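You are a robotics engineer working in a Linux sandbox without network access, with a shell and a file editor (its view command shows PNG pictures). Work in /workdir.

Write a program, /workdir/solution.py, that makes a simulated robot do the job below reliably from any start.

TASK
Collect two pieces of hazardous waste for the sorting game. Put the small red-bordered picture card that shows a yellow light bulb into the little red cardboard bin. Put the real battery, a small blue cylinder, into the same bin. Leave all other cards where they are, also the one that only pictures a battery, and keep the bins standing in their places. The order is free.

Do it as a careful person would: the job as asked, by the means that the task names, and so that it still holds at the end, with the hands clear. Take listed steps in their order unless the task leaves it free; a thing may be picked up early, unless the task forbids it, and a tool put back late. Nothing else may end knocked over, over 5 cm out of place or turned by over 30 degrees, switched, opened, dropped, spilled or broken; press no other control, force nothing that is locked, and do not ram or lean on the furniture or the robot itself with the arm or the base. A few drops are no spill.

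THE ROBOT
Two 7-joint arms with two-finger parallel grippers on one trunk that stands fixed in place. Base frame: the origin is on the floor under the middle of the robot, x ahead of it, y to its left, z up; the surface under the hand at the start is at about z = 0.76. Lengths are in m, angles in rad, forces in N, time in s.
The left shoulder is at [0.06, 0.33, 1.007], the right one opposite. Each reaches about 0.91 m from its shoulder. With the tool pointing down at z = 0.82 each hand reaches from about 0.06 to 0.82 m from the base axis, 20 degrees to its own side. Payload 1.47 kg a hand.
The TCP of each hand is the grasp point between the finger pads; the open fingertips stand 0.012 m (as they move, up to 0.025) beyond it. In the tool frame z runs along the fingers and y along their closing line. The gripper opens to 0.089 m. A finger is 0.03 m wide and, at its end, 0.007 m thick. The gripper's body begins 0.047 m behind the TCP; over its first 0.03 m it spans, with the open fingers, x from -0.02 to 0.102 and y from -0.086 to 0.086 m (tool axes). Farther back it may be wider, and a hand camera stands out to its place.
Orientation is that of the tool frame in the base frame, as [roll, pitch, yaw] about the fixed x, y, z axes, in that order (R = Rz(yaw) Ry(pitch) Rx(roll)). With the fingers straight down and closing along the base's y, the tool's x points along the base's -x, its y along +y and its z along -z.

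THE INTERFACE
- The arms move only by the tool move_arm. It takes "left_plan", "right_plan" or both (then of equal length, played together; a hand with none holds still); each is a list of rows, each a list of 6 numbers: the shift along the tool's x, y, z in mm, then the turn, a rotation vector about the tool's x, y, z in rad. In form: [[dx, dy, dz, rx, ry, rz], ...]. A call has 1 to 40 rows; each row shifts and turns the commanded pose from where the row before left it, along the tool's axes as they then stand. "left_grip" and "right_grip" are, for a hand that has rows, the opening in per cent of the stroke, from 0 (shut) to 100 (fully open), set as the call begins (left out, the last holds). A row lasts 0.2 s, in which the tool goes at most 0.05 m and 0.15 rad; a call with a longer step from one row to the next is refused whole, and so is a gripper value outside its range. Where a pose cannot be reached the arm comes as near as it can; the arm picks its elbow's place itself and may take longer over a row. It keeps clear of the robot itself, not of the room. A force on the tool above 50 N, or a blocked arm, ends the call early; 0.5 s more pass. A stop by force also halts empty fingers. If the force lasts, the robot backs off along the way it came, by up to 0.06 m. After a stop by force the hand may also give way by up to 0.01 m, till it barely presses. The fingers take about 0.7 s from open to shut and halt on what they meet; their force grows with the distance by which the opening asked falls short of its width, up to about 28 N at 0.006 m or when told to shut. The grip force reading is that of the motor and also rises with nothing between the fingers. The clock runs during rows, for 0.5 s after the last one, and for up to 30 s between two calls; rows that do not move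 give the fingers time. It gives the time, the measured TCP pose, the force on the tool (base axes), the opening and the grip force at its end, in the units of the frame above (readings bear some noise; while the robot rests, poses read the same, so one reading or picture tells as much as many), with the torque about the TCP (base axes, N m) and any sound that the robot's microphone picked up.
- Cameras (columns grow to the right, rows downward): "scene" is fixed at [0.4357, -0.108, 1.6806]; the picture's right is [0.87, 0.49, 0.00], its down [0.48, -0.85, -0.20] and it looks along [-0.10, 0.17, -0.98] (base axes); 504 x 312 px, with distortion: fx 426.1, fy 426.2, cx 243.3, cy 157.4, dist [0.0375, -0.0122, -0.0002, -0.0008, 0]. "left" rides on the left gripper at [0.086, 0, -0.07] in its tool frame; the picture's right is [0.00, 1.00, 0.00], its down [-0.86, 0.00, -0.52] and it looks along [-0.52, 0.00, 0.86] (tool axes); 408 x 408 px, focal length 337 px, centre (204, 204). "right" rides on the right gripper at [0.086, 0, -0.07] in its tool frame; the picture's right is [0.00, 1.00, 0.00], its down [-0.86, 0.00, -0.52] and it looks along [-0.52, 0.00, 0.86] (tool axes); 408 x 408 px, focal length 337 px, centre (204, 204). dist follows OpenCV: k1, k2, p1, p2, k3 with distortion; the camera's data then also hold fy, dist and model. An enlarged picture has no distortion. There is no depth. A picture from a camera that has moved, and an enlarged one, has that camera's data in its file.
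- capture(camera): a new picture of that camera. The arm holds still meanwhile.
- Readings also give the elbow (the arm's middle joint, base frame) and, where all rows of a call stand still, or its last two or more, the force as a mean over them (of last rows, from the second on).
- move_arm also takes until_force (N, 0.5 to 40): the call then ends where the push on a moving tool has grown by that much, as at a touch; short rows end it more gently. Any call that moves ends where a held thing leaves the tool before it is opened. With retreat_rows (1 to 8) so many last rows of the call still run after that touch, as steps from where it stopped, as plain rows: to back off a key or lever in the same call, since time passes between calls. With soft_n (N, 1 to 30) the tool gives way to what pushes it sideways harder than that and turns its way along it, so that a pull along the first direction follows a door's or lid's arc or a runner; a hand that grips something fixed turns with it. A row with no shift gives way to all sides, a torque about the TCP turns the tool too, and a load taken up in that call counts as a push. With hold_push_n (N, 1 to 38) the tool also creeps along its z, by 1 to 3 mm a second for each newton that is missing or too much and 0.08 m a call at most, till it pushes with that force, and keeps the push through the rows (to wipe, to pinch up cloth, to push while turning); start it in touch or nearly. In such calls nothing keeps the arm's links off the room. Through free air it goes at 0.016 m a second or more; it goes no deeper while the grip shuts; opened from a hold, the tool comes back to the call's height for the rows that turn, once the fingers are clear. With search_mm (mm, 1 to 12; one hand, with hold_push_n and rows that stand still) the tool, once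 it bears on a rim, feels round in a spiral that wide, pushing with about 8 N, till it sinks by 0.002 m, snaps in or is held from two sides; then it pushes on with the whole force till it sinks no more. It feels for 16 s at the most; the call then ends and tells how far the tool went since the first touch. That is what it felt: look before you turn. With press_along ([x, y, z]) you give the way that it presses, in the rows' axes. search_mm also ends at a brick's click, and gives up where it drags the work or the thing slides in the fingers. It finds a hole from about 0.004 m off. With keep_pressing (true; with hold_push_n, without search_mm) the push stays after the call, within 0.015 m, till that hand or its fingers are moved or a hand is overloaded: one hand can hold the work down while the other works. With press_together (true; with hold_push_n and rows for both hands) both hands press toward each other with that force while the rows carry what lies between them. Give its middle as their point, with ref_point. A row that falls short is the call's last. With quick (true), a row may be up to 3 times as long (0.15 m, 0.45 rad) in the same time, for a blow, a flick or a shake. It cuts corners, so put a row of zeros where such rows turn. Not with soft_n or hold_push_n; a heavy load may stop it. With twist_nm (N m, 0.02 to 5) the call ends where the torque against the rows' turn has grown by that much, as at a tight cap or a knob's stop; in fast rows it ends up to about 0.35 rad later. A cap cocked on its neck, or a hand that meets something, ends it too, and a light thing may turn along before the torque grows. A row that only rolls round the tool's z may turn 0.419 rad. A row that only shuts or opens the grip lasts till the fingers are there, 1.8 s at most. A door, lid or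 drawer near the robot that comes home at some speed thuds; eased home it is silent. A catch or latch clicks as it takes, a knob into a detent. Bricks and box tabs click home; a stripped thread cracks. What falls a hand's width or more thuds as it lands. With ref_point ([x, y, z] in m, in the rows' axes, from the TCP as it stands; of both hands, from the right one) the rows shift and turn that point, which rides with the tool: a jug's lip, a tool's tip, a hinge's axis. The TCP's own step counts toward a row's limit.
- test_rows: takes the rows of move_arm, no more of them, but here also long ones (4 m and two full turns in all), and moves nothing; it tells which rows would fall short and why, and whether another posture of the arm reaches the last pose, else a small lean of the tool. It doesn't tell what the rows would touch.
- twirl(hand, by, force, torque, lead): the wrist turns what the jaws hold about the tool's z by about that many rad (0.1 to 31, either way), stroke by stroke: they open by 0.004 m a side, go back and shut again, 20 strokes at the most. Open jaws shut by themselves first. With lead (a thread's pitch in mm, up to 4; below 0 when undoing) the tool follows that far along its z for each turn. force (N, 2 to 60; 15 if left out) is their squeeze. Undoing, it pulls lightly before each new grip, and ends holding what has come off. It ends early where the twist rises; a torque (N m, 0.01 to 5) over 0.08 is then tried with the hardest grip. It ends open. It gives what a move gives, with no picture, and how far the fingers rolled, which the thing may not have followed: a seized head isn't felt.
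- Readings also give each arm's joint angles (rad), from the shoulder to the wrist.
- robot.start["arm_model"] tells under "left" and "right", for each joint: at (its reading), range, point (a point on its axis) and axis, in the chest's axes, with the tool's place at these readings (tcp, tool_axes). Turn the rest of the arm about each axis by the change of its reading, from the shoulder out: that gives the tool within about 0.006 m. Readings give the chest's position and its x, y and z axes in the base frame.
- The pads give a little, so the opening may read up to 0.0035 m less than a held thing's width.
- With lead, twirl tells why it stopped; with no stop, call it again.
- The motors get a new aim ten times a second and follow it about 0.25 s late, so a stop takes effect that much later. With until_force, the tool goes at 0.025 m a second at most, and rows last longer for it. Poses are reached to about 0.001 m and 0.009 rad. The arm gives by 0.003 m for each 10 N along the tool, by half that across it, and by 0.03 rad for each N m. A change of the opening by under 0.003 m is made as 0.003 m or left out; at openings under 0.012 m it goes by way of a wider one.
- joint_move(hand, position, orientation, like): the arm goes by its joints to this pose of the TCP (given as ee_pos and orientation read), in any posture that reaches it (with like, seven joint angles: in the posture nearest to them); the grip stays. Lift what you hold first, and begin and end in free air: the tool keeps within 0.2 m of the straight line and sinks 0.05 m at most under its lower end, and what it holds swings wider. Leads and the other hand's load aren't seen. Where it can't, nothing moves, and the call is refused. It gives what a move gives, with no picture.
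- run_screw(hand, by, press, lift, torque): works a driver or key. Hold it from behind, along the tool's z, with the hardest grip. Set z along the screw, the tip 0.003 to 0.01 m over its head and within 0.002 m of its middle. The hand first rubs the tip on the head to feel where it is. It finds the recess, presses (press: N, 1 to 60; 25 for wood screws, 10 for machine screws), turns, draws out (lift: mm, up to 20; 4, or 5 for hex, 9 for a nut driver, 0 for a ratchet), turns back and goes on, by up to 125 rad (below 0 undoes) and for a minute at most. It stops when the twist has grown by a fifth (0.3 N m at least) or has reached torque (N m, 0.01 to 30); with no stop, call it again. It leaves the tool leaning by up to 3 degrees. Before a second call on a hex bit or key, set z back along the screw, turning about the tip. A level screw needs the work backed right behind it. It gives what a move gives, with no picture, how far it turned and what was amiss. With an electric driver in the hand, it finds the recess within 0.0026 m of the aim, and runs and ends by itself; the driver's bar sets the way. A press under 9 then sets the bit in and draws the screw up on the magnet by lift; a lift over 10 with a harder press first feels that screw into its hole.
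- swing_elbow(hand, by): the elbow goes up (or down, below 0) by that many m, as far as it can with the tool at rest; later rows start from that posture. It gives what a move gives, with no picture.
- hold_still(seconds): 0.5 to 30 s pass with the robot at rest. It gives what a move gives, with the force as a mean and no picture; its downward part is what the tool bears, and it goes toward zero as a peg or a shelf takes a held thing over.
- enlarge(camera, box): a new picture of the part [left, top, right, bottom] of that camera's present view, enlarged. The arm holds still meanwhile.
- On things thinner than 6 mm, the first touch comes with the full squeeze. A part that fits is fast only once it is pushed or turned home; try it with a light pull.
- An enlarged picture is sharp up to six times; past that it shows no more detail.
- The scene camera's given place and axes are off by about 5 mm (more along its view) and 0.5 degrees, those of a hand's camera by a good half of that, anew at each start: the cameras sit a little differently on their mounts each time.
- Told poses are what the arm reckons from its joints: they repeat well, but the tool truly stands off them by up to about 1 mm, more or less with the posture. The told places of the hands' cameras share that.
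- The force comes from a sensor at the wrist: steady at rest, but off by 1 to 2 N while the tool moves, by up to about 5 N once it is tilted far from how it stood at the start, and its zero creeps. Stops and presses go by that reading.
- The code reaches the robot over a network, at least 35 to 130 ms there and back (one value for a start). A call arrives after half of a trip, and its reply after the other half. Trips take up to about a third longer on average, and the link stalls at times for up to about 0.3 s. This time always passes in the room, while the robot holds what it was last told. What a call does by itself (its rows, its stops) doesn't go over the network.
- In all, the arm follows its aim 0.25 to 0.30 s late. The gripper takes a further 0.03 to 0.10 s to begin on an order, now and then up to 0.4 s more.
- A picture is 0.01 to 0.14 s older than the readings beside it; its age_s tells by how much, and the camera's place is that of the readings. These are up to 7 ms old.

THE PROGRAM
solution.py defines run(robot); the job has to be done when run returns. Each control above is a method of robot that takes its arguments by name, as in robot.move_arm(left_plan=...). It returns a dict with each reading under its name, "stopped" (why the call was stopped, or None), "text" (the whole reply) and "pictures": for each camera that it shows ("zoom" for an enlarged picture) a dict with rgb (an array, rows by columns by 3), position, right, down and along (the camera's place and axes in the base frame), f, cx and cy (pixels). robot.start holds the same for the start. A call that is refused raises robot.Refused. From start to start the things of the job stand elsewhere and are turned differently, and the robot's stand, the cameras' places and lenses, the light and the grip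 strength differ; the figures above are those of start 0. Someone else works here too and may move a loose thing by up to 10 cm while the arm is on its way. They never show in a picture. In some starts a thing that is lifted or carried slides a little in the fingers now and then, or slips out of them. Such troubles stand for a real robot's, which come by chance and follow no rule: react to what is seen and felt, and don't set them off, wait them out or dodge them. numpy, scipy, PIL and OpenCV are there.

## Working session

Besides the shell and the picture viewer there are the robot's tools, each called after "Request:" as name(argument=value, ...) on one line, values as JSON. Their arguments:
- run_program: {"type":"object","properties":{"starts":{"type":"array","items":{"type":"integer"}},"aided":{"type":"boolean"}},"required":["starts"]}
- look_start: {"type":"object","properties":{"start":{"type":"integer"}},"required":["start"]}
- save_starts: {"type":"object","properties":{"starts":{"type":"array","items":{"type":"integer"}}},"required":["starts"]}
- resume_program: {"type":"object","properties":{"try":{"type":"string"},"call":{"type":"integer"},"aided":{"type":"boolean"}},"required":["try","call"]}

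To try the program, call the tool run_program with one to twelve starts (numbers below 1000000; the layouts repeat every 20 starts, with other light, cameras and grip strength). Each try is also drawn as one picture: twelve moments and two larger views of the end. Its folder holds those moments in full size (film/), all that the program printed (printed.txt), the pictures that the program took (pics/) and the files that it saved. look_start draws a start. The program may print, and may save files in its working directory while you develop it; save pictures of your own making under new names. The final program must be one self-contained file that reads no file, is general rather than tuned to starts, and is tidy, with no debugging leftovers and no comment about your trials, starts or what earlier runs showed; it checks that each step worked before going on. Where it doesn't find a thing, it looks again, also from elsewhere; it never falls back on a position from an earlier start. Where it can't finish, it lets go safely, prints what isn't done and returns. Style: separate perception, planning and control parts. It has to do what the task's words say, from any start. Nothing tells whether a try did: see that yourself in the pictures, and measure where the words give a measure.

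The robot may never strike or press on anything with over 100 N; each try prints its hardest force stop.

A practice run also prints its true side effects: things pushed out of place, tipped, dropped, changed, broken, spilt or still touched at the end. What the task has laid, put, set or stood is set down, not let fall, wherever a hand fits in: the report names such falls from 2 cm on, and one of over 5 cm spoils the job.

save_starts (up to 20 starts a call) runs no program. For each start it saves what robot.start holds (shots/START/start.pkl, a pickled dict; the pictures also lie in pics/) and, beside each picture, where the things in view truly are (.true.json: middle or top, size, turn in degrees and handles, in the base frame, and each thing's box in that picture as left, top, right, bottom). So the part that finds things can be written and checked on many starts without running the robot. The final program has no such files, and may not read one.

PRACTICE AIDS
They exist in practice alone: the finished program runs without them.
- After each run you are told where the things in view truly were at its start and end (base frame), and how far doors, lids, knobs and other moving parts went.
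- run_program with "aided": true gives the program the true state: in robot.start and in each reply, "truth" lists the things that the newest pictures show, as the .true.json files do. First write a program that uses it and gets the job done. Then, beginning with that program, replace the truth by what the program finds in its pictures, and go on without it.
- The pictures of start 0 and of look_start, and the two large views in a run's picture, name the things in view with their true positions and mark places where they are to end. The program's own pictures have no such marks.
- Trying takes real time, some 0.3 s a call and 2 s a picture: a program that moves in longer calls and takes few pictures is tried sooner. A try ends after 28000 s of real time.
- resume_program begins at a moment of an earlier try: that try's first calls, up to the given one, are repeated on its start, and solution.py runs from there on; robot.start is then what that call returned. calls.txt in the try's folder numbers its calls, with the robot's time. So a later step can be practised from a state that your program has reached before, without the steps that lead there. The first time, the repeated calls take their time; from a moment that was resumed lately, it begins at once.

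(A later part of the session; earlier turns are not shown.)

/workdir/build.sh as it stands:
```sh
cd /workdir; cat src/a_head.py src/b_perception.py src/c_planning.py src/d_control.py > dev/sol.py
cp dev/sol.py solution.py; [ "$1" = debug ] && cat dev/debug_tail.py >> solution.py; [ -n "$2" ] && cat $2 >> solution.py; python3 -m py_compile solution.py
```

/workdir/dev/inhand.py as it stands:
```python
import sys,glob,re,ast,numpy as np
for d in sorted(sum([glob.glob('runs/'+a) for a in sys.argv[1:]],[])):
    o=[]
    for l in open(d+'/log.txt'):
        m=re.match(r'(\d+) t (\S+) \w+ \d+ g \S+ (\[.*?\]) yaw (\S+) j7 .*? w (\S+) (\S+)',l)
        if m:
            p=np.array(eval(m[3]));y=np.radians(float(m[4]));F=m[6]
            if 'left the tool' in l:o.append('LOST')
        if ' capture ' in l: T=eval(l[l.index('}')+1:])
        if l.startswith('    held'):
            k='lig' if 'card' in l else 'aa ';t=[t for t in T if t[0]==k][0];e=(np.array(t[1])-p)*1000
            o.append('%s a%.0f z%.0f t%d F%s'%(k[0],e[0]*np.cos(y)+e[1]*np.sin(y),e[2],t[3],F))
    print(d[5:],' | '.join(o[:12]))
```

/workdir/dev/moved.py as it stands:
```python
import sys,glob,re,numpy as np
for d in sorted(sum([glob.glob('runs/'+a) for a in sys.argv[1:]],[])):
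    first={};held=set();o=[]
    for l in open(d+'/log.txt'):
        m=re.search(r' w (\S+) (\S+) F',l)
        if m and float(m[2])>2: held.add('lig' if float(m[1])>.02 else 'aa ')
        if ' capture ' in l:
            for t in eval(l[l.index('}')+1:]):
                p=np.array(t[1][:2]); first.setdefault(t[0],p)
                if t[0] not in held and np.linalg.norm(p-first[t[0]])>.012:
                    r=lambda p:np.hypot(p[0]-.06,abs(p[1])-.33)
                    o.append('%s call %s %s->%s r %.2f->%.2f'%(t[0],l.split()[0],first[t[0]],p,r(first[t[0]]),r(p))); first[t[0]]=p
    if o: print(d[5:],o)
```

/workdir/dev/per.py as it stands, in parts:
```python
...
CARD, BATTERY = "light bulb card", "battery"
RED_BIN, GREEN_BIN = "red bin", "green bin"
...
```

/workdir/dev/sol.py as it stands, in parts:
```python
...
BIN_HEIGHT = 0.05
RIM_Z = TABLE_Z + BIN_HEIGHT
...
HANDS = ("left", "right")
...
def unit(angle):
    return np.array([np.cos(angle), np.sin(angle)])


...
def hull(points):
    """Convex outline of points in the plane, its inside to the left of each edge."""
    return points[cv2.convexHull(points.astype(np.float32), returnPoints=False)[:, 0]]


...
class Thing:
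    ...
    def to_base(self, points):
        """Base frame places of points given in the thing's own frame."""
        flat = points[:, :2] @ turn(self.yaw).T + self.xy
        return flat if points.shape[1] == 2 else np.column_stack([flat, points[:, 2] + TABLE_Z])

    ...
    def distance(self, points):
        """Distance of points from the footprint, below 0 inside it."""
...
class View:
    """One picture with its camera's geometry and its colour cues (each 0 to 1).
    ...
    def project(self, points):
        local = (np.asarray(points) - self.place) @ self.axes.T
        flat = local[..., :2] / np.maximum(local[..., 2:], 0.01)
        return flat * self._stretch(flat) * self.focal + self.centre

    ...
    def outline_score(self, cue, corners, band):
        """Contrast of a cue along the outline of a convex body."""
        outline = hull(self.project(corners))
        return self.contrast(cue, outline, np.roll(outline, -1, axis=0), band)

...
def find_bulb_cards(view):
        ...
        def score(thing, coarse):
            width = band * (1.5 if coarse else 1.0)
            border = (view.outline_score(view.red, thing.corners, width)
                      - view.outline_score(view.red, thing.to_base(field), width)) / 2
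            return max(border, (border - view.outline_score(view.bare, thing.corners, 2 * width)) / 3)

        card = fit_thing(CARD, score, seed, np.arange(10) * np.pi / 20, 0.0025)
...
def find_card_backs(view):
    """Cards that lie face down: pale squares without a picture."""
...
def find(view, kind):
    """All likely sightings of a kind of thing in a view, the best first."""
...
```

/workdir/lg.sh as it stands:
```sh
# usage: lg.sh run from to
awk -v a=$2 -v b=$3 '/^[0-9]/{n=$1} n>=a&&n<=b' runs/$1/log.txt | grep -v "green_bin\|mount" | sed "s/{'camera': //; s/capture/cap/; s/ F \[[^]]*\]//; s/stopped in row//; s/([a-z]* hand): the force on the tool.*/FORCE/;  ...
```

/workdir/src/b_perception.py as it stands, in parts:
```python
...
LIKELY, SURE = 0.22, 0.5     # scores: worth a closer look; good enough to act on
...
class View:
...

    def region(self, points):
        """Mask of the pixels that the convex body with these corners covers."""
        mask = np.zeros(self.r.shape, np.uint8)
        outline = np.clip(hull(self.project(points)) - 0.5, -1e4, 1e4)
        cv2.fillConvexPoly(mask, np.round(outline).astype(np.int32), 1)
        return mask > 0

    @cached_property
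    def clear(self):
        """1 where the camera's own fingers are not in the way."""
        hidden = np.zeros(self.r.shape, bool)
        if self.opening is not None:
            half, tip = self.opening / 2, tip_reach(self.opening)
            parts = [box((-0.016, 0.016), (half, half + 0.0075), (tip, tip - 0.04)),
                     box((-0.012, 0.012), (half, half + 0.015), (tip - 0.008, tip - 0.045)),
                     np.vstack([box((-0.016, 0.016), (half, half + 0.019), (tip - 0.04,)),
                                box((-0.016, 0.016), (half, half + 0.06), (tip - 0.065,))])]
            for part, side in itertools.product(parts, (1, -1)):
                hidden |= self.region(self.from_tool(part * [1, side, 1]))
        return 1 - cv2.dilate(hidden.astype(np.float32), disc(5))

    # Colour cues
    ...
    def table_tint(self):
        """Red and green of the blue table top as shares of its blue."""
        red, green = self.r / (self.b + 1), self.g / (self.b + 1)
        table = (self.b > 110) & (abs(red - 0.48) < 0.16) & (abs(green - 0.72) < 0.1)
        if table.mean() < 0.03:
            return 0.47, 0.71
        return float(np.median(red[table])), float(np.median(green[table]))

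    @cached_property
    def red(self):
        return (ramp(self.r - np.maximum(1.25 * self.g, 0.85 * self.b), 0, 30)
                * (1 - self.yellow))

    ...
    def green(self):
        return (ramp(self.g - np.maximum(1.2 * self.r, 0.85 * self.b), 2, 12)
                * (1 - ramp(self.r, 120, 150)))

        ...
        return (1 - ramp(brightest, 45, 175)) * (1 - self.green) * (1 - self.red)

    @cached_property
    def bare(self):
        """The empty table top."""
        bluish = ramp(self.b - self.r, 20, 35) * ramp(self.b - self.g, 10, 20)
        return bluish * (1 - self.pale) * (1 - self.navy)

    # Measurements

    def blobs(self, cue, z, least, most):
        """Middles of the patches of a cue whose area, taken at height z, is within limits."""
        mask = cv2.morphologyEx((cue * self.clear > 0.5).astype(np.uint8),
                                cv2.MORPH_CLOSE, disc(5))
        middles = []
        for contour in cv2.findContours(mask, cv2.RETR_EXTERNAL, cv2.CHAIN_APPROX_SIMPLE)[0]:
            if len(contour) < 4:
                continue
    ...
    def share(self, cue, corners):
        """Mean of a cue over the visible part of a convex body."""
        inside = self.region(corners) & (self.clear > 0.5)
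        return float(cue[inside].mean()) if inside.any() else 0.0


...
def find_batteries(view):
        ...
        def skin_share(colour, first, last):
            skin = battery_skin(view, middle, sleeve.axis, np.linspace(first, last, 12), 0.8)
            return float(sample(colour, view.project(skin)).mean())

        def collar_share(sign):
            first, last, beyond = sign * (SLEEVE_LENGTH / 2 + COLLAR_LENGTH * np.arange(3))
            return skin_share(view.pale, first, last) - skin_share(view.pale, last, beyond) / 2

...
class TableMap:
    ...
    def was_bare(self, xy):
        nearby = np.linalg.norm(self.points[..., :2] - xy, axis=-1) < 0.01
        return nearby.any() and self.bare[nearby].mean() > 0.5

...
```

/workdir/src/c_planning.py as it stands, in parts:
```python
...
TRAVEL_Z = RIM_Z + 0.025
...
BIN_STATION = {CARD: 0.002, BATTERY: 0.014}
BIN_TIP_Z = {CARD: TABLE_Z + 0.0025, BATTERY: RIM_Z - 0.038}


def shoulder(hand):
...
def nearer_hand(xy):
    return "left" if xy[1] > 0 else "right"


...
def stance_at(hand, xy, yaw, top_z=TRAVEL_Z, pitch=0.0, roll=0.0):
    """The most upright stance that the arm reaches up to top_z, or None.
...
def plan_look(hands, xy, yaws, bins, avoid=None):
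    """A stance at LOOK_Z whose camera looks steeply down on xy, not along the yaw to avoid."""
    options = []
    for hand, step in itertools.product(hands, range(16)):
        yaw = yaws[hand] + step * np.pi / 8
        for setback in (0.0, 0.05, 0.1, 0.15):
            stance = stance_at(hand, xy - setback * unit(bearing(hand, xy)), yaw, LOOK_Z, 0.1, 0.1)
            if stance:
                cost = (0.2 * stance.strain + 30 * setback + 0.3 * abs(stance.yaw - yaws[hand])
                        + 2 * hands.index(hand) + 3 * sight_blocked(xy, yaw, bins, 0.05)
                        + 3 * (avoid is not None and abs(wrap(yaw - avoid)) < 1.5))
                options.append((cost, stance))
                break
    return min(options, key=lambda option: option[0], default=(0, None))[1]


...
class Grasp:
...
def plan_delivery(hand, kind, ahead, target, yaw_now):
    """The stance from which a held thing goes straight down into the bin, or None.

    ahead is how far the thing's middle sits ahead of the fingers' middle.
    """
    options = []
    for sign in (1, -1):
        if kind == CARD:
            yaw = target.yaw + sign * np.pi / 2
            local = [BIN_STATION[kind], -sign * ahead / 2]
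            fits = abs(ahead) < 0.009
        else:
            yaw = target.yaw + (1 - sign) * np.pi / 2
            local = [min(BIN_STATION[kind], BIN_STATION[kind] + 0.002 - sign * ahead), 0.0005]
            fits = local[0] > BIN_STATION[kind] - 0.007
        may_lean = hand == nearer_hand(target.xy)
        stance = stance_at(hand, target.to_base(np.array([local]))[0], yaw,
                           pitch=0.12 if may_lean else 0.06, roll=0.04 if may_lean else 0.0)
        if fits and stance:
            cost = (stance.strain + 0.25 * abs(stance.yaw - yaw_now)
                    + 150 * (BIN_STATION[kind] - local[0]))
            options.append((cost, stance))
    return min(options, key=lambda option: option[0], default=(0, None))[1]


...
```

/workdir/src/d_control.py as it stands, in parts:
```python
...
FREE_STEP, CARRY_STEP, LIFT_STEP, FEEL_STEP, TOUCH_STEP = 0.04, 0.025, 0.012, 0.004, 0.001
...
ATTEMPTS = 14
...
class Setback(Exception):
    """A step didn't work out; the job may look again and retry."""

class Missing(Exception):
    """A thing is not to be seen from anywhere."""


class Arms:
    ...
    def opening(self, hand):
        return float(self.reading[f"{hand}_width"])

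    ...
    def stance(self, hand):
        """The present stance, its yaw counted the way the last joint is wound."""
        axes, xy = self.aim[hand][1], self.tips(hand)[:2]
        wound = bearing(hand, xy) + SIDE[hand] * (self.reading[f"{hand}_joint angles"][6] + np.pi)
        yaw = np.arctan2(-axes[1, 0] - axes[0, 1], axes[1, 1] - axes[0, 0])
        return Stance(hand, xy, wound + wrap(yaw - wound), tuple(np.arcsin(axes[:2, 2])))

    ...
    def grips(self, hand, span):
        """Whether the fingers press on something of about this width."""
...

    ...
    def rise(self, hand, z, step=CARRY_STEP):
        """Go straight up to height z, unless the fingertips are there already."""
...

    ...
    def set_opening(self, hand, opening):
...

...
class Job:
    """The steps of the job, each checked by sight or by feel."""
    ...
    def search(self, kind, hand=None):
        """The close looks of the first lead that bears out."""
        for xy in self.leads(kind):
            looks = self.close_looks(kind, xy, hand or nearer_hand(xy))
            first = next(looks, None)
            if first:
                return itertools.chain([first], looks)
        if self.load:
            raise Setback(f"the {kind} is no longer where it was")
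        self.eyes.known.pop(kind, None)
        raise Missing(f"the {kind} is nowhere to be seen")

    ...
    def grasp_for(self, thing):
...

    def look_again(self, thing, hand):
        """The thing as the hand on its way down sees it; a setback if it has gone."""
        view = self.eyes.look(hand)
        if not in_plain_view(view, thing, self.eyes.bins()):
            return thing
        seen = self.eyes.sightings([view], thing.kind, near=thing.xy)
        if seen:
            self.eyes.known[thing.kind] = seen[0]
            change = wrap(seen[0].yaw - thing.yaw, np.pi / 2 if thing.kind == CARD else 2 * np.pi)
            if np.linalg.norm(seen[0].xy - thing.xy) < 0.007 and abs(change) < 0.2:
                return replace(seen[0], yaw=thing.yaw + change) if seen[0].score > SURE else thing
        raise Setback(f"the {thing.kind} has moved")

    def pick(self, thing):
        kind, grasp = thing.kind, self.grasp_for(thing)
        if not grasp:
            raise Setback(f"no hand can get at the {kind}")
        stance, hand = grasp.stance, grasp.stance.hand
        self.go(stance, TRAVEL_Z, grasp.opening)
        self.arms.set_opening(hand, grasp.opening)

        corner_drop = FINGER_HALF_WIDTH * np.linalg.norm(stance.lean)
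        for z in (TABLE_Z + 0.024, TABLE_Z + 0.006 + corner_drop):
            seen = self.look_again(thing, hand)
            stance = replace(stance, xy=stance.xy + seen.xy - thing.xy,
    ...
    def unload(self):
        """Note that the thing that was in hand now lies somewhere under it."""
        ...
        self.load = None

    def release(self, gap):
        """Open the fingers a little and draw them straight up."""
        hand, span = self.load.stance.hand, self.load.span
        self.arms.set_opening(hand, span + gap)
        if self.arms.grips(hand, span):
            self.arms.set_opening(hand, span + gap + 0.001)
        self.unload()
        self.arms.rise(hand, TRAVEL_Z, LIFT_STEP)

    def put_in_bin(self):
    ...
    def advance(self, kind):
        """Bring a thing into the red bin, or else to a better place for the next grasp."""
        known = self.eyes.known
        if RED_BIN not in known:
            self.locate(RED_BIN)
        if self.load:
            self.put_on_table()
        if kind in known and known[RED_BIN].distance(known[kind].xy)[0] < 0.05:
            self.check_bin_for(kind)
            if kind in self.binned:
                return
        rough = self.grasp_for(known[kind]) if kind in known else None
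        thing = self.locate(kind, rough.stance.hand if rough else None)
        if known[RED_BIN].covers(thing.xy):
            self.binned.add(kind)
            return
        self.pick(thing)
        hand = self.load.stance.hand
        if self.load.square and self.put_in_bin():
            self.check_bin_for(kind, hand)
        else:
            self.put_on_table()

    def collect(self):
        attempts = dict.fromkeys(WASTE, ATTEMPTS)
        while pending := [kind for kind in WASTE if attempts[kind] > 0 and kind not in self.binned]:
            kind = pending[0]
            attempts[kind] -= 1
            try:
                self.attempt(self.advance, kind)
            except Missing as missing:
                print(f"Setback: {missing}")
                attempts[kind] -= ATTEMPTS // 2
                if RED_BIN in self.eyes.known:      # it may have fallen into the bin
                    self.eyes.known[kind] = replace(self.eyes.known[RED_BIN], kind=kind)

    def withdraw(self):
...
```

View /workdir/dev/v.png

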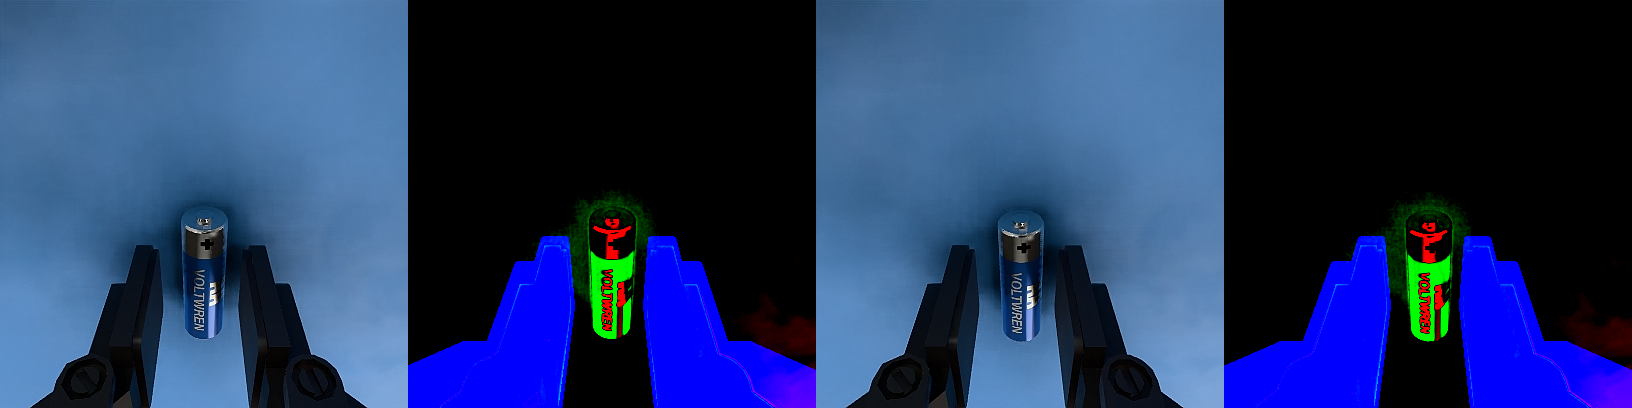

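```bash
cd /workdir && python3 - <<'E'
p='src/b_perception.py'; s=open(p).read()
def rep(a,b):
    global s
    assert s.count(a)==1,(s.count(a),a)
    s=s.replace(a,b)
rep('''    # Measurements
''','''    @cached_property
    def steel(self):
        """Without colour, light or dark, as bare metal that mirrors the room or the hand."""
        return (1 - self.bare) * (1 - self.navy) * (1 - self.red) * (1 - self.green)

    # Measurements
''')
rep("return skin_share(view.pale, first, last) - skin_share(view.pale, last, beyond) / 2","return skin_share(view.steel, first, last) - skin_share(view.steel, last, beyond) / 2")
open(p,'w').write(s)
p='src/d_control.py'; s=open(p).read()
rep('''                return replace(seen[0], yaw=thing.yaw + change) if seen[0].score > SURE else thing
''','''                return replace(seen[0], yaw=thing.yaw + change) if seen[0].score > SURE else thing
        elif view.share(view.bare, thing.corners) < 0.2:
            return thing
''')
open(p,'w').write(s)
E
sh build.sh debug; sed -i 's/\[:45\]/[:70]/' dev/ev.py; python3 dev/ev.py '01[2-5]*'
```

```text
battery 0 n 126 miss 0 score [0.5  0.64 0.72] mean [ 0.64  0.05 -0.06] sd [0.77 0.75 0.55] max [2.1  2.03 2.61]
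battery 0.9 n 67 miss 0 score [0.53 0.65 0.73] mean [ 0.4   0.02 -0.27] sd [1.   0.83 0.47] max [3.14 2.33 1.57]
battery 0.96 n 72 miss 0 score [0.54 0.67 0.7 ] mean [ 0.06  0.21 -0.04] sd [1.06 1.13 0.63] max [2.58 2.42 2.22]
battery 1.05 n 46 miss 0 score [0.43 0.47 0.64] mean [ 0.05 -0.11 -0.96] sd [1.55 1.93 1.03] max [4.02 4.26 3.77]
held battery 0.9 n 98 miss 0 score [1. 1. 1.] mean [1.23 0.   0.  ] sd [1.4 0.  0. ] max [8.66 0.   0.  ]
held light bulb card 0.9 n 94 miss 0 score [1. 1. 1.] mean [0.48 0.   0.  ] sd [0.67 0.   0.  ] max [2.59 0.   0.  ]
light bulb card 0 n 112 miss 2 score [0.58 0.74 0.77] mean [ 0.28 -0.04 -0.06] sd [1.01 0.54 0.38] max [8.02 1.99 1.05]
light bulb card 0.9 n 64 miss 1 score [0.74 0.77 0.8 ] mean [ 0.11 -0.06 -0.03] sd [0.71 0.52 0.35] max [1.55 1.86 0.96]
light bulb card 0.96 n 72 miss 3 score [0.6  0.72 0.78] mean [ 0.12 -0.09 -0.05] sd [0.77 0.74 0.34] max [1.93 1.95 0.96]
light bulb card 1.05 n 46 miss 4 score [0.23 0.26 0.34] mean [ 0.29 -0.2  -0.07] sd [1.5  1.15 0.46] max [4.5  2.74 1.09]
red bin 0.9 n 64 miss 0 score [0.52 0.59 0.62] mean [ 0.07 -0.67 -0.23] sd [1.49 1.1  0.42] max [2.76 2.72 1.02]
red bin 0.96 n 135 miss 0 score [0.49 0.79 0.85] mean [ 0.33  0.02 -0.19] sd [1.65 1.6  0.44] max [3.19 3.39 1.13]
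red bin 1.05 n 90 miss 0 score [0.53 0.66 0.82] mean [ 0.32 -0.09 -0.35] sd [2.14 1.77 0.52] max [4.97 2.99 1.46]
012_start17/v040_right.pkl red bin [  0.93   0.23  30.01 -29.19 -99.08   0.  ]
012_start3/v003_right.pkl light bulb card [1.18 0.   0.   0.   0.   1.  ]
012_start3/v028_right.pkl light bulb card [ 0.88  0.86  8.02 -1.81 -0.41  1.  ]
012_start6/v038_right.pkl red bin [   0.93    0.24    2.16   -0.88 -166.84    0.  ]
013_start3/v003_right.pkl light bulb card [1.18 0.   0.   0.   0.   1.  ]
014_start24/v022_right.pkl light bulb card [1. 0. 0. 0. 0. 1.]
014_start24/v028_right.pkl light bulb card [1. 0. 0. 0. 0. 1.]
014_start24/v031_right.pkl light bulb card [1.18 0.   0.   0.   0.   1.  ]
014_start24/v035_right.pkl light bulb card [1. 0. 0. 0. 0. 1.]
014_start24/v038_right.pkl light bulb card [0.93 0.   0.   0.   0.   1.  ]
014_start24/v040_right.pkl light bulb card [0.88 0.   0.   0.   0.   1.  ]
014_start24/v042_right.pkl light bulb card [0.86 0.   0.   0.   0.   1.  ]
014_start24/v050_right.pkl battery [   1.      0.31  431.15 -187.8    54.99    0.  ]
014_start24/v069_right.pkl battery [   1.      0.25 -248.25 -202.2   163.45    0.  ]
014_start24/v091_right.pkl red bin [  0.93   0.22  27.1  -14.07  -5.73   0.  ]
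014_start24/v100_right.pkl red bin [ 0.93  0.24 12.87 -7.81 -2.28  0.  ]
014_start24/v100_right.pkl red bin [  0.93   0.23 136.86 -49.1  107.45   0.  ]
014_start25/v023_right.pkl battery [   0.99    0.34  211.28  425.95 -126.65    0.  ]
014_start25/v034_right.pkl battery [  0.87   0.3  268.71 242.14  29.67   0.  ]
014_start25/v036_right.pkl battery [  0.86   0.38 266.16 240.89  29.     0.  ]
014_start25/v041_right.pkl red bin [  0.93   0.23 -10.87 -30.77   0.36   0.  ]
014_start30/v008_right.pkl red bin [ 1.    0.23  0.18 24.3  98.05  0.  ]
015_start36/v124_left.pkl red bin [   0.92    0.23   -2.35   -1.48 -166.01    0.  ]
015_start47/v045_right.pkl held battery [ 0.93  1.   -8.66  0.    0.    1.  ]
015_start54/v003_right.pkl light bulb card [1.18 0.   0.   0.   0.   1.  ]
```

```bash
cd /workdir && sh lg.sh 014_start24 20 40 | grep -v "see red\|see batt" | sed 's/ red .*//; s/ j7.* w / w /' | cut -c1-100; cat > dev/show.py <<'E'
import sys,pickle,numpy as np,cv2
sys.path.insert(0,'dev')
from sol import *
ims=[]
for f in sys.argv[1:]:
    pic,op,m,T=pickle.load(open('runs/'+f+'.pkl','rb')); v=View(pic,op,m); im=pic['rgb'].copy()
    for t in find(v,BATTERY)+find(v,CARD)+list(find_card_backs(v)):
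        p=hull(v.project(t.corners)).astype(np.int32); cv2.polylines(im,[p],True,(255,0,255)); cv2.putText(im,'%.2f'%t.score,tuple(int(x) for x in np.clip(p[0],15,370)),0,.5,(255,0,0),1)
    ims.append(im)
while len(ims)%4: ims.append(ims[0]*0)
cv2.imwrite('dev/v.png',np.vstack([np.hstack(ims[i:i+4]) for i in range(0,len(ims),4)])[...,::-1])
E
python3 dev/show.py 014_start24/v022_right 014_start24/v028_right 014_start24/v035_right 014_start24/v050_right 014_start24/v069_right 014_start25/v023_right 014_start25/v036_right 015_start47/v045_right
```

```text
20 t 29.3 right 8 .7153 -.1542 .861 yaw -106 w .0235 .0  8 right hand: the held thing left the tool
21 t 30.8 right 2 g 100.0 .7216 -.1565 .9276 yaw -106 w .0888 .1   
22 cap right lig .652 -.143 .761 84.0 180
    in bin light bulb card False
23 t 34.3 right 13 g 100.0 .7219 -.1564 .9274 yaw 164 w .0888 .0   
24 cap right lig .652 -.143 .761 84.0 180
    in bin light bulb card False
25 t 35.5 right 1 g 100.0 .7152 -.1548 .9268 yaw 164 w .0888 .1   
26 cap right lig .652 -.143 .761 84.0 180
27 t 39.1 right 13 g 100.0 .7151 -.1537 .9273 yaw -106 w .0888 .0   
28 cap right lig .652 -.143 .761 84.0 180
29 t 43.0 left 15 g 100.0 .4395 .2197 1.1112 yaw 0 w .0888 .0   
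29 t 43.0 right 15 g 100.0 .4394 -.2198 1.1118 yaw 0 w .0888 .1   
30 cap left lig .652 -.143 .761 84.0 180
31 cap right lig .652 -.143 .761 84.0 180
32 t 46.8 left 13 .3397 .52 1.0623 yaw 92 w .0888 .0   
33 joint_move t 48.3 left -.562 -.48 -.03 2.22 -.009 1.4 -2.126 None
34 t 51.2 right 8 g 100.0 .6512 -.1425 .9281 yaw 0 w .0888 .0   
35 cap right lig .652 -.143 .761 84.0 180
36 t 52.9 right 3 g 48.4 .6475 -.1425 .8591 yaw -6 w .0428 .1   
37 t 54.6 right 2 g 48.4 .6476 -.1425 .8583 yaw -6 w .0428 .0   
38 cap right lig .652 -.143 .761 84.0 180
39 t 58.0 right 13 .6483 -.1421 .8077 yaw -6 w .0428 .0   
40 cap right lig .652 -.143 .761 84.0 180
```

View /workdir/dev/v.png

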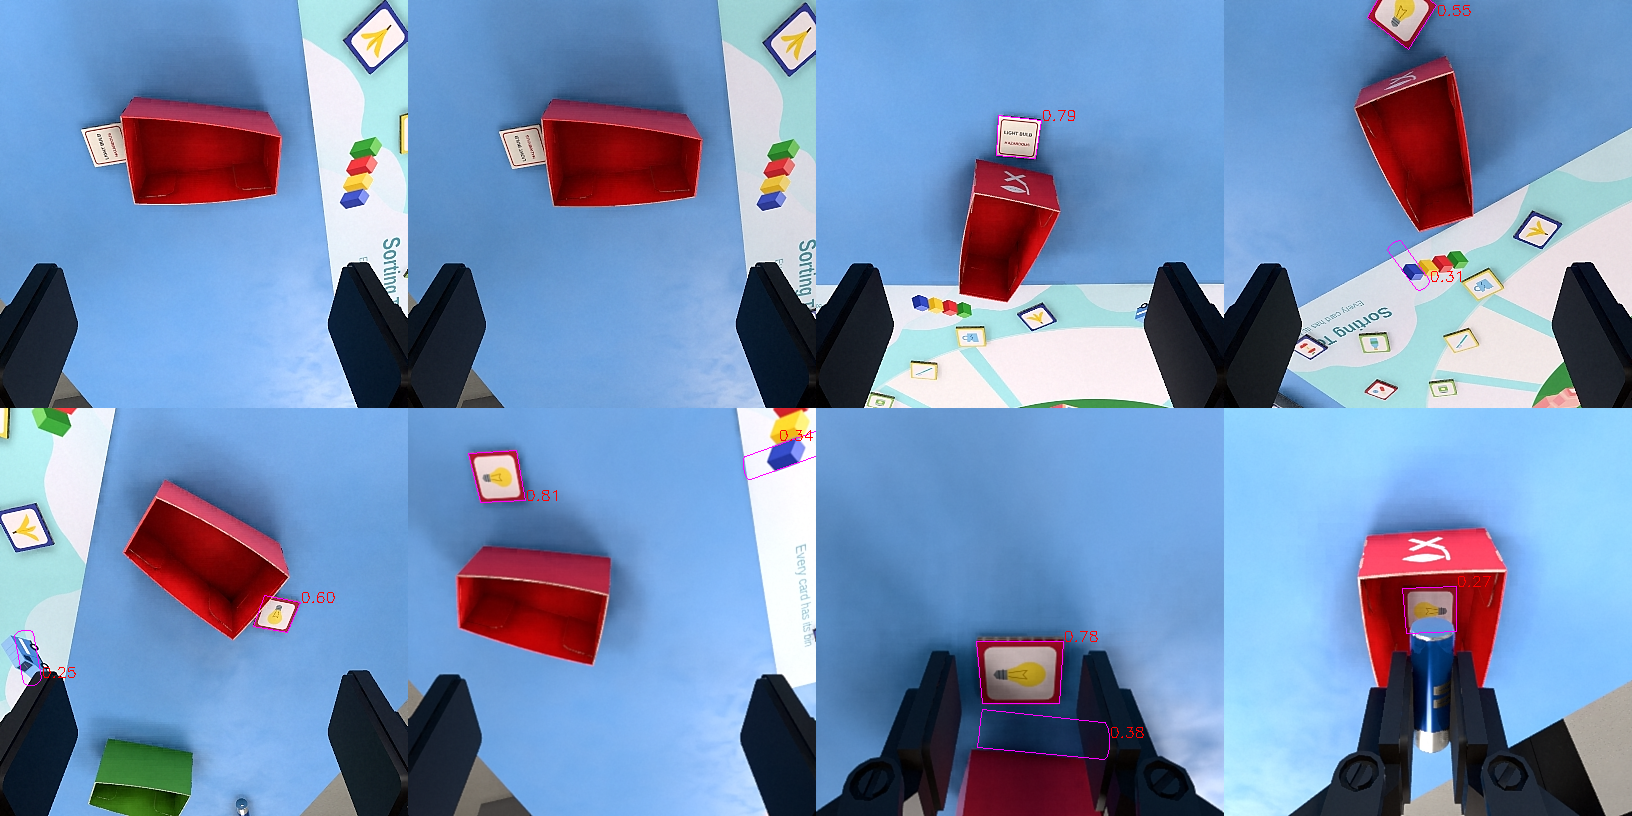

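```bash
cd /workdir && python3 - <<'E'
p='src/b_perception.py'; s=open(p).read()
def rep(a,b):
    global s
    assert s.count(a)==1,(s.count(a),a)
    s=s.replace(a,b)
rep('''        return float(np.median(red[table])), float(np.median(green[table]))
''','''        unclipped = table & (self.g <= np.percentile(self.g[table], 20))
        return float(np.median(red[table])), float(np.median(green[unclipped]))
''')
open(p,'w').write(s)
E
sh build.sh debug;  python3 dev/ev.py '01[45]*' | grep -v "red bin\|bulb"
cat > dev/x.py <<'E'
_pg,_pr,_pib=plan_grasp,plan_rest,Job.put_in_bin
_st={}
def plan_grasp(thing,obs,target,yaws,misses):
    if thing.kind==BATTERY and not _st.get(BATTERY):
        g=_pg(thing,obs,target,yaws,misses)
        for sk in (np.pi/2,-np.pi/2):
            s=stance_at(g.stance.hand,thing.xy,thing.yaw+sk)
            if s: return Grasp(BATTERY,s,sk,.05,.063,False)
    return _pg(thing,obs,target,yaws,misses)
def _p(self):
    return _pib(self) if _st.get(self.load.kind) else False
Job.put_in_bin=_p
def plan_rest(start,table,obs,target):
    kind=BATTERY if _st.get(CARD) else CARD
    if _st.get(kind): return _pr(start,table,obs,target)
    _st[kind]=1
    o=[]
    for sd in (1,-1):
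        xy=target.to_base(np.array([[0,sd*.046]]))[0]
        for k in (1,-1):
            s=stance_at(start.hand,xy,target.yaw+sd*.11+k*np.pi/2)
            if s and table.was_bare(xy): o.append((np.linalg.norm(xy-start.xy)+.01*abs(s.yaw-start.yaw),s))
    return min(o,key=lambda a:a[0])[1] if o else _pr(start,table,obs,target)
_run2=run
def run(robot):
    _st.clear(); _run2(robot)
E
sh build.sh debug dev/x.py
```

```text
battery 0 n 80 miss 0 score [0.57 0.71 0.76] mean [ 0.55 -0.08  0.02] sd [0.8  0.69 0.62] max [2.08 1.98 3.16]
battery 0.9 n 43 miss 0 score [0.56 0.71 0.76] mean [ 0.3  -0.15 -0.1 ] sd [0.98 0.7  0.43] max [2.87 2.12 1.33]
battery 0.96 n 48 miss 0 score [0.53 0.68 0.72] mean [ 0.12 -0.03 -0.  ] sd [1.04 1.08 0.66] max [2.52 2.14 2.09]
battery 1.05 n 25 miss 0 score [0.45 0.56 0.65] mean [ 0.05  0.57 -0.8 ] sd [1.6  1.82 0.93] max [4.03 4.21 3.67]
held battery 0.9 n 56 miss 0 score [1. 1. 1.] mean [1.22 0.   0.  ] sd [1.02 0.   0.  ] max [3.31 0.   0.  ]
014_start25/v036_right.pkl battery [  0.86   0.29 266.29 241.72  29.05   0.  ]
```

Request:
run_program(starts=[1,8,17,19], aided=true)

```text
start 1: the program ran to its end; ended at 208 s after 123 calls; force stops 0; side effects: none; picture: runs/016_start1/film.png
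truly, at the start (base frame, m): light bulb card middle [0.603, -0.38, 0.761], turned 155.0 degrees; red hazardous waste bin middle [0.5, -0.12, 0.785], turned -119.0 degrees; aa battery middle [0.533, 0.107, 0.767], turned 136.0 degrees; green recycling bin middle [0.649, 0.1, 0.785], turned -90.0 degrees; teddy card middle [0.788, 0.161, 0.762], turned -92.0 degrees
truly, at the end (base frame, m): light bulb card middle [0.502, -0.112, 0.763], turned 62.0 degrees; red hazardous waste bin middle [0.501, -0.119, 0.785], turned -118.0 degrees; aa battery middle [0.49, -0.111, 0.772], turned 151.0 degrees
The light bulb card is in the red bin.
The battery is in the red bin.

start 8: the program ran to its end; ended at 185 s after 119 calls; force stops 0; side effects: none; picture: runs/016_start8/film.png
truly, at the start (base frame, m): light bulb card middle [0.652, -0.14, 0.761], turned 169.0 degrees; red hazardous waste bin middle [0.558, -0.093, 0.785], turned -53.0 degrees; aa battery middle [0.577, 0.162, 0.767], turned 37.0 degrees; green recycling bin middle [0.699, 0.101, 0.785], turned -90.0 degrees
truly, at the end (base frame, m): light bulb card middle [0.568, -0.008, 0.763], turned -137.0 degrees; red hazardous waste bin middle [0.572, -0.009, 0.785], turned -47.0 degrees; aa battery middle [0.559, -0.016, 0.772], turned 43.0 degrees
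Setback: a move ended early (stopped in row 5 (left hand): the held thing left the tool; the commanded pose is now the measured one)
Setback: a move ended early (stopped in row 5 (left hand): the held thing left the tool; the commanded pose is now the measured one)
The light bulb card is in the red bin.
The battery is in the red bin.

start 17: the program ran to its end; ended at 155 s after 105 calls; force stops 0; side effects: none; picture: runs/016_start17/film.png
truly, at the start (base frame, m): light bulb card middle [0.624, -0.292, 0.761], turned 163.0 degrees; red hazardous waste bin middle [0.618, -0.069, 0.785], turned -51.0 degrees; aa battery middle [0.549, 0.024, 0.767], turned -69.0 degrees; green recycling bin middle [0.649, 0.1, 0.785], turned -90.0 degrees
truly, at the end (base frame, m): light bulb card middle [0.616, -0.069, 0.763], turned 129.0 degrees; red hazardous waste bin middle [0.618, -0.069, 0.785], turned -51.0 degrees; aa battery middle [0.608, -0.078, 0.772], turned 39.0 degrees
Setback: something is in the way of the light bulb card on the table
The light bulb card is in the red bin.
The battery is in the red bin.

start 19: the program ran to its end; ended at 178 s after 112 calls; force stops 0; side effects: none; picture: runs/016_start19/film.png
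truly, at the start (base frame, m): light bulb card middle [0.66, -0.219, 0.761], turned -100.0 degrees; red hazardous waste bin middle [0.6, -0.04, 0.785], turned -107.0 degrees; aa battery middle [0.597, 0.357, 0.767], turned 55.0 degrees; green recycling bin middle [0.699, 0.1, 0.785], turned -90.0 degrees
truly, at the end (base frame, m): light bulb card middle [0.6, -0.037, 0.763], turned 73.0 degrees; red hazardous waste bin middle [0.6, -0.04, 0.785], turned -107.0 degrees; aa battery middle [0.589, -0.036, 0.772], turned 163.0 degrees
Setback: something is in the way of the light bulb card on the table
The light bulb card is in the red bin.
The battery is in the red bin.
```

```bash
cd /workdir && python3 dev/inhand.py '016*'; python3 dev/moved.py '016*'; sh lg.sh 016_start8 1 200 | grep -v "see " | sed 's/ j7.* w / w /' | grep -n "red .5[5-9][0-9]* -.0" | awk -F'red' '{split($2,a," "); k=a[1] a[2]; if(k!=p) print; p=k}' | cut -c1-140; echo 'ARM_LENGTH=0.585' > dev/x.py; sh build.sh debug dev/x.py
```

```text
016_start1 l a7 z-24 t0 F26.4 | l a8 z-23 t0 F26.8 | a a1 z-19 t82 F27.8 | a a0 z-20 t82 F27.8
016_start17 l a9 z-23 t0 F19.3 | l a1 z-24 t0 F19.3 | l a0 z-24 t1 F19.3 | a a-0 z-19 t0 F20.1 | a a-0 z-19 t1 F19.4
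016_start19 l a10 z-22 t1 F22.9 | l a-1 z-23 t0 F23.4 | l a-2 z-23 t1 F23.3 | a a0 z-19 t1 F24.3 | a a-0 z-19 t1 F23.9
016_start8 l a-1 z-24 t0 F19.4 | l a-1 z-24 t0 F19.7 | LOST | LOST | a a0 z-20 t30 F20.0 | a a0 z-23 t29 F19.7
016_start1 ['aa  call 75 [0.533 0.107]->[ 0.53 -0.07] r 0.52->0.54', 'aa  call 98 [ 0.53 -0.07]->[ 0.571 -0.044] r 0.54->0.59']
016_start8 ['red call 10 [ 0.558 -0.093]->[ 0.572 -0.009] r 0.55->0.60', 'aa  call 89 [0.577 0.162]->[0.563 0.102] r 0.54->0.55']
3:2 cap left lig .652 -.14 .761 169.0 0 red .558 -.093 .785 -53.0 0 aa  .577 .162 .767 37.0 0
11:10 cap right lig .652 -.14 .761 169.0 0 red .572 -.009 .785 -47.0 0 aa  .577 .162 .767 37.0 0
```

Request:
run_program(starts=[4,14,16], aided=true)

```text
start 4: the program ran to its end; ended at 495 s after 354 calls; force stops 0; side effects: none; picture: runs/017_start4/film.png
truly, at the start (base frame, m): light bulb card middle [0.536, -0.129, 0.761], turned 114.0 degrees; red hazardous waste bin middle [0.721, -0.159, 0.785], turned -108.0 degrees; aa battery middle [0.557, 0.158, 0.767], turned 119.0 degrees
truly, at the end (base frame, m): light bulb card middle [0.539, -0.136, 0.761], turned 115.0 degrees; red hazardous waste bin middle [0.72, -0.16, 0.785], turned -108.0 degrees; aa battery middle [0.707, -0.156, 0.769], turned 163.0 degrees
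Setback: the light bulb card slipped out
Setback: the battery slipped out
Setback: a move ended early (stopped in row 4 (right hand): the held thing left the tool; the commanded pose is now the measured one)
Not done: the light bulb card was not seen in the red bin.
The battery is in the red bin.

start 14: the program ran to its end; ended at 103 s after 63 calls; force stops 0; side effects: none; picture: runs/017_start14/film.png
truly, at the start (base frame, m): light bulb card middle [0.713, -0.125, 0.761], turned -148.0 degrees; red hazardous waste bin middle [0.605, -0.083, 0.785], turned -122.0 degrees; aa battery middle [0.501, 0.45, 0.767], turned 148.0 degrees; green recycling bin middle [0.649, 0.101, 0.785], turned -90.0 degrees
truly, at the end (base frame, m): light bulb card middle [0.6, -0.031, 0.763], turned -124.0 degrees; red hazardous waste bin middle [0.602, -0.032, 0.785], turned -124.0 degrees; aa battery middle [0.592, -0.023, 0.772], turned 146.0 degrees
The light bulb card is in the red bin.
The battery is in the red bin.

start 16: the program ran to its end; ended at 98 s after 61 calls; force stops 0; side effects: none; picture: runs/017_start16/film.png
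truly, at the start (base frame, m): light bulb card middle [0.612, -0.179, 0.761], turned 85.0 degrees; red hazardous waste bin middle [0.544, -0.06, 0.785], turned 61.0 degrees; aa battery middle [0.717, 0.319, 0.767], turned 36.0 degrees; green recycling bin middle [0.649, 0.051, 0.785], turned -90.0 degrees
truly, at the end (base frame, m): light bulb card middle [0.543, -0.064, 0.763], turned 61.0 degrees; red hazardous waste bin middle [0.543, -0.062, 0.785], turned 61.0 degrees; aa battery middle [0.552, -0.069, 0.772], turned 151.0 degrees
The light bulb card is in the red bin.
The battery is in the red bin.
```

```bash
cd /workdir && python3 - <<'E'
p='src/c_planning.py'; s=open(p).read()
def rep(a,b,n=1):
    global s
    assert s.count(a)==n,(s.count(a),a)
    s=s.replace(a,b)
rep('''BATTERY: RIM_Z - 0.038}
''','''BATTERY: RIM_Z - 0.038}
BIN_LEAN = {CARD: (0.15, 0.2), BATTERY: (0.25, 0.08)}    # pitch and roll that its walls allow
''')
rep('''    options = []
    for sign in (1, -1):
''','''    pitch, roll = BIN_LEAN[kind] if hand == nearer_hand(target.xy) else (0.06, 0.0)
    options = []
    for sign in (1, -1):
''')
rep('''        may_lean = hand == nearer_hand(target.xy)
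        stance = stance_at(hand, target.to_base(np.array([local]))[0], yaw,
                           pitch=0.12 if may_lean else 0.06, roll=0.04 if may_lean else 0.0)
        if fits and stance:
''','''        xy, across = target.to_base(np.array([local]))[0], unit(yaw + np.pi / 2)
        stance = stance_at(hand, xy, yaw, pitch=pitch, roll=roll)
        if stance:      # rolled fingers are centred halfway up the walls, not at their tips
            xy = xy + across * (across @ stance.lean) * 0.6 * BIN_HEIGHT
            stance = stance_at(hand, xy, yaw, pitch=pitch, roll=roll)
        if fits and stance:
''')
rep('''def plan_grasp(''','''def plan_grasp(''')
open(p,'w').write(s)
p='src/d_control.py'; s=open(p).read()
rep('''class Missing(Exception):
    """A thing is not to be seen from anywhere."""''','''class Impasse(Exception):
    """A thing is not to be seen from anywhere, or is out of reach."""''')
rep("raise Missing(","raise Impasse(")
rep('''            except Missing as missing:
                print(f"Setback: {missing}")
                attempts[kind] -= ATTEMPTS // 2
                if RED_BIN in self.eyes.known:      # it may have fallen into the bin
                    self.eyes.known[kind] = replace(self.eyes.known[RED_BIN], kind=kind)
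''','''            except Impasse as impasse:
                print(f"Impasse: {impasse}")
                attempts[kind] -= ATTEMPTS // 3
''')
rep('''        if kind in known and known[RED_BIN].distance(known[kind].xy)[0] < 0.05:
''','''        if kind not in known or known[RED_BIN].distance(known[kind].xy)[0] < 0.05:
''')
rep('''        rough = self.grasp_for(known[kind]) if''','''        if not any(plan_delivery(hand, kind, 0.0, known[RED_BIN], 0.0) for hand in HANDS):
            del known[RED_BIN]
            raise Impasse("the red bin is out of reach")
        rough = self.grasp_for(known[kind]) if''')
rep('raise Setback(f"no hand can get','raise Impasse(f"no hand can get')
rep('''        hand, span = self.load.stance.hand, self.load.span
        self.arms.set_opening(hand, span + gap)
        if self.arms.grips(hand, span):
            self.arms.set_opening(hand, span + gap + 0.001)
        self.unload()
        self.arms.rise(hand, TRAVEL_Z, LIFT_STEP)
''','''        hand = self.load.stance.hand
        held = self.arms.opening(hand)
        for _ in range(2):
            self.arms.set_opening(hand, max(self.load.span, held) + gap)
            if self.arms.opening(hand) > held + gap / 2:
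                self.unload()
                self.arms.rise(hand, TRAVEL_Z, LIFT_STEP)
                return
        raise Setback(f"the fingers didn't let go of the {self.load.kind}")
''')
open(p,'w').write(s)
p='src/b_perception.py'; s=open(p).read()
rep('''            return max(border, (border - view.outline_score(view.bare, thing.corners, 2 * width)) / 3)
''','''            outline = -view.outline_score(view.bare, thing.corners, 2 * width)
            return max(border, 0.25 * border + 0.38 * outline)
''')
open(p,'w').write(s)
E
sh build.sh debug dev/x.py; awk 'length>100' dev/sol.py; python3 -m pyflakes dev/sol.py 2>&1 | head
```

```text
python3.13: No module named pyflakes
```

Request:
run_program(starts=[4,24], aided=true)

```text
start 4: the program ran to its end; ended at 161 s after 100 calls; force stops 0; side effects: none; picture: runs/018_start4/film.png
truly, at the start (base frame, m): light bulb card middle [0.536, -0.129, 0.761], turned 114.0 degrees; red hazardous waste bin middle [0.721, -0.159, 0.785], turned -108.0 degrees; aa battery middle [0.557, 0.158, 0.767], turned 119.0 degrees
truly, at the end (base frame, m): light bulb card middle [0.72, -0.158, 0.763], turned 72.0 degrees; red hazardous waste bin middle [0.718, -0.159, 0.785], turned -108.0 degrees; aa battery middle [0.705, -0.154, 0.772], turned 162.0 degrees
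The light bulb card is in the red bin.
The battery is in the red bin.

start 24: the program ran to its end; ended at 482 s after 345 calls; force stops 0; side effects: none; picture: runs/018_start24/film.png
truly, at the start (base frame, m): light bulb card middle [0.536, -0.129, 0.761], turned 114.0 degrees; red hazardous waste bin middle [0.721, -0.159, 0.785], turned -108.0 degrees; aa battery middle [0.557, 0.158, 0.767], turned 119.0 degrees; green recycling bin middle [0.699, 0.101, 0.785], turned -90.0 degrees
truly, at the end (base frame, m): light bulb card middle [0.555, -0.063, 0.761], turned 111.0 degrees; red hazardous waste bin middle [0.721, -0.158, 0.785], turned -108.0 degrees; aa battery middle [0.707, -0.156, 0.769], turned 163.0 degrees
Setback: the light bulb card has moved
Setback: a move ended early (stopped in row 7 (right hand): the held thing left the tool; the commanded pose is now the measured one)
Not done: the light bulb card was not seen in the red bin.
The battery is in the red bin.
```

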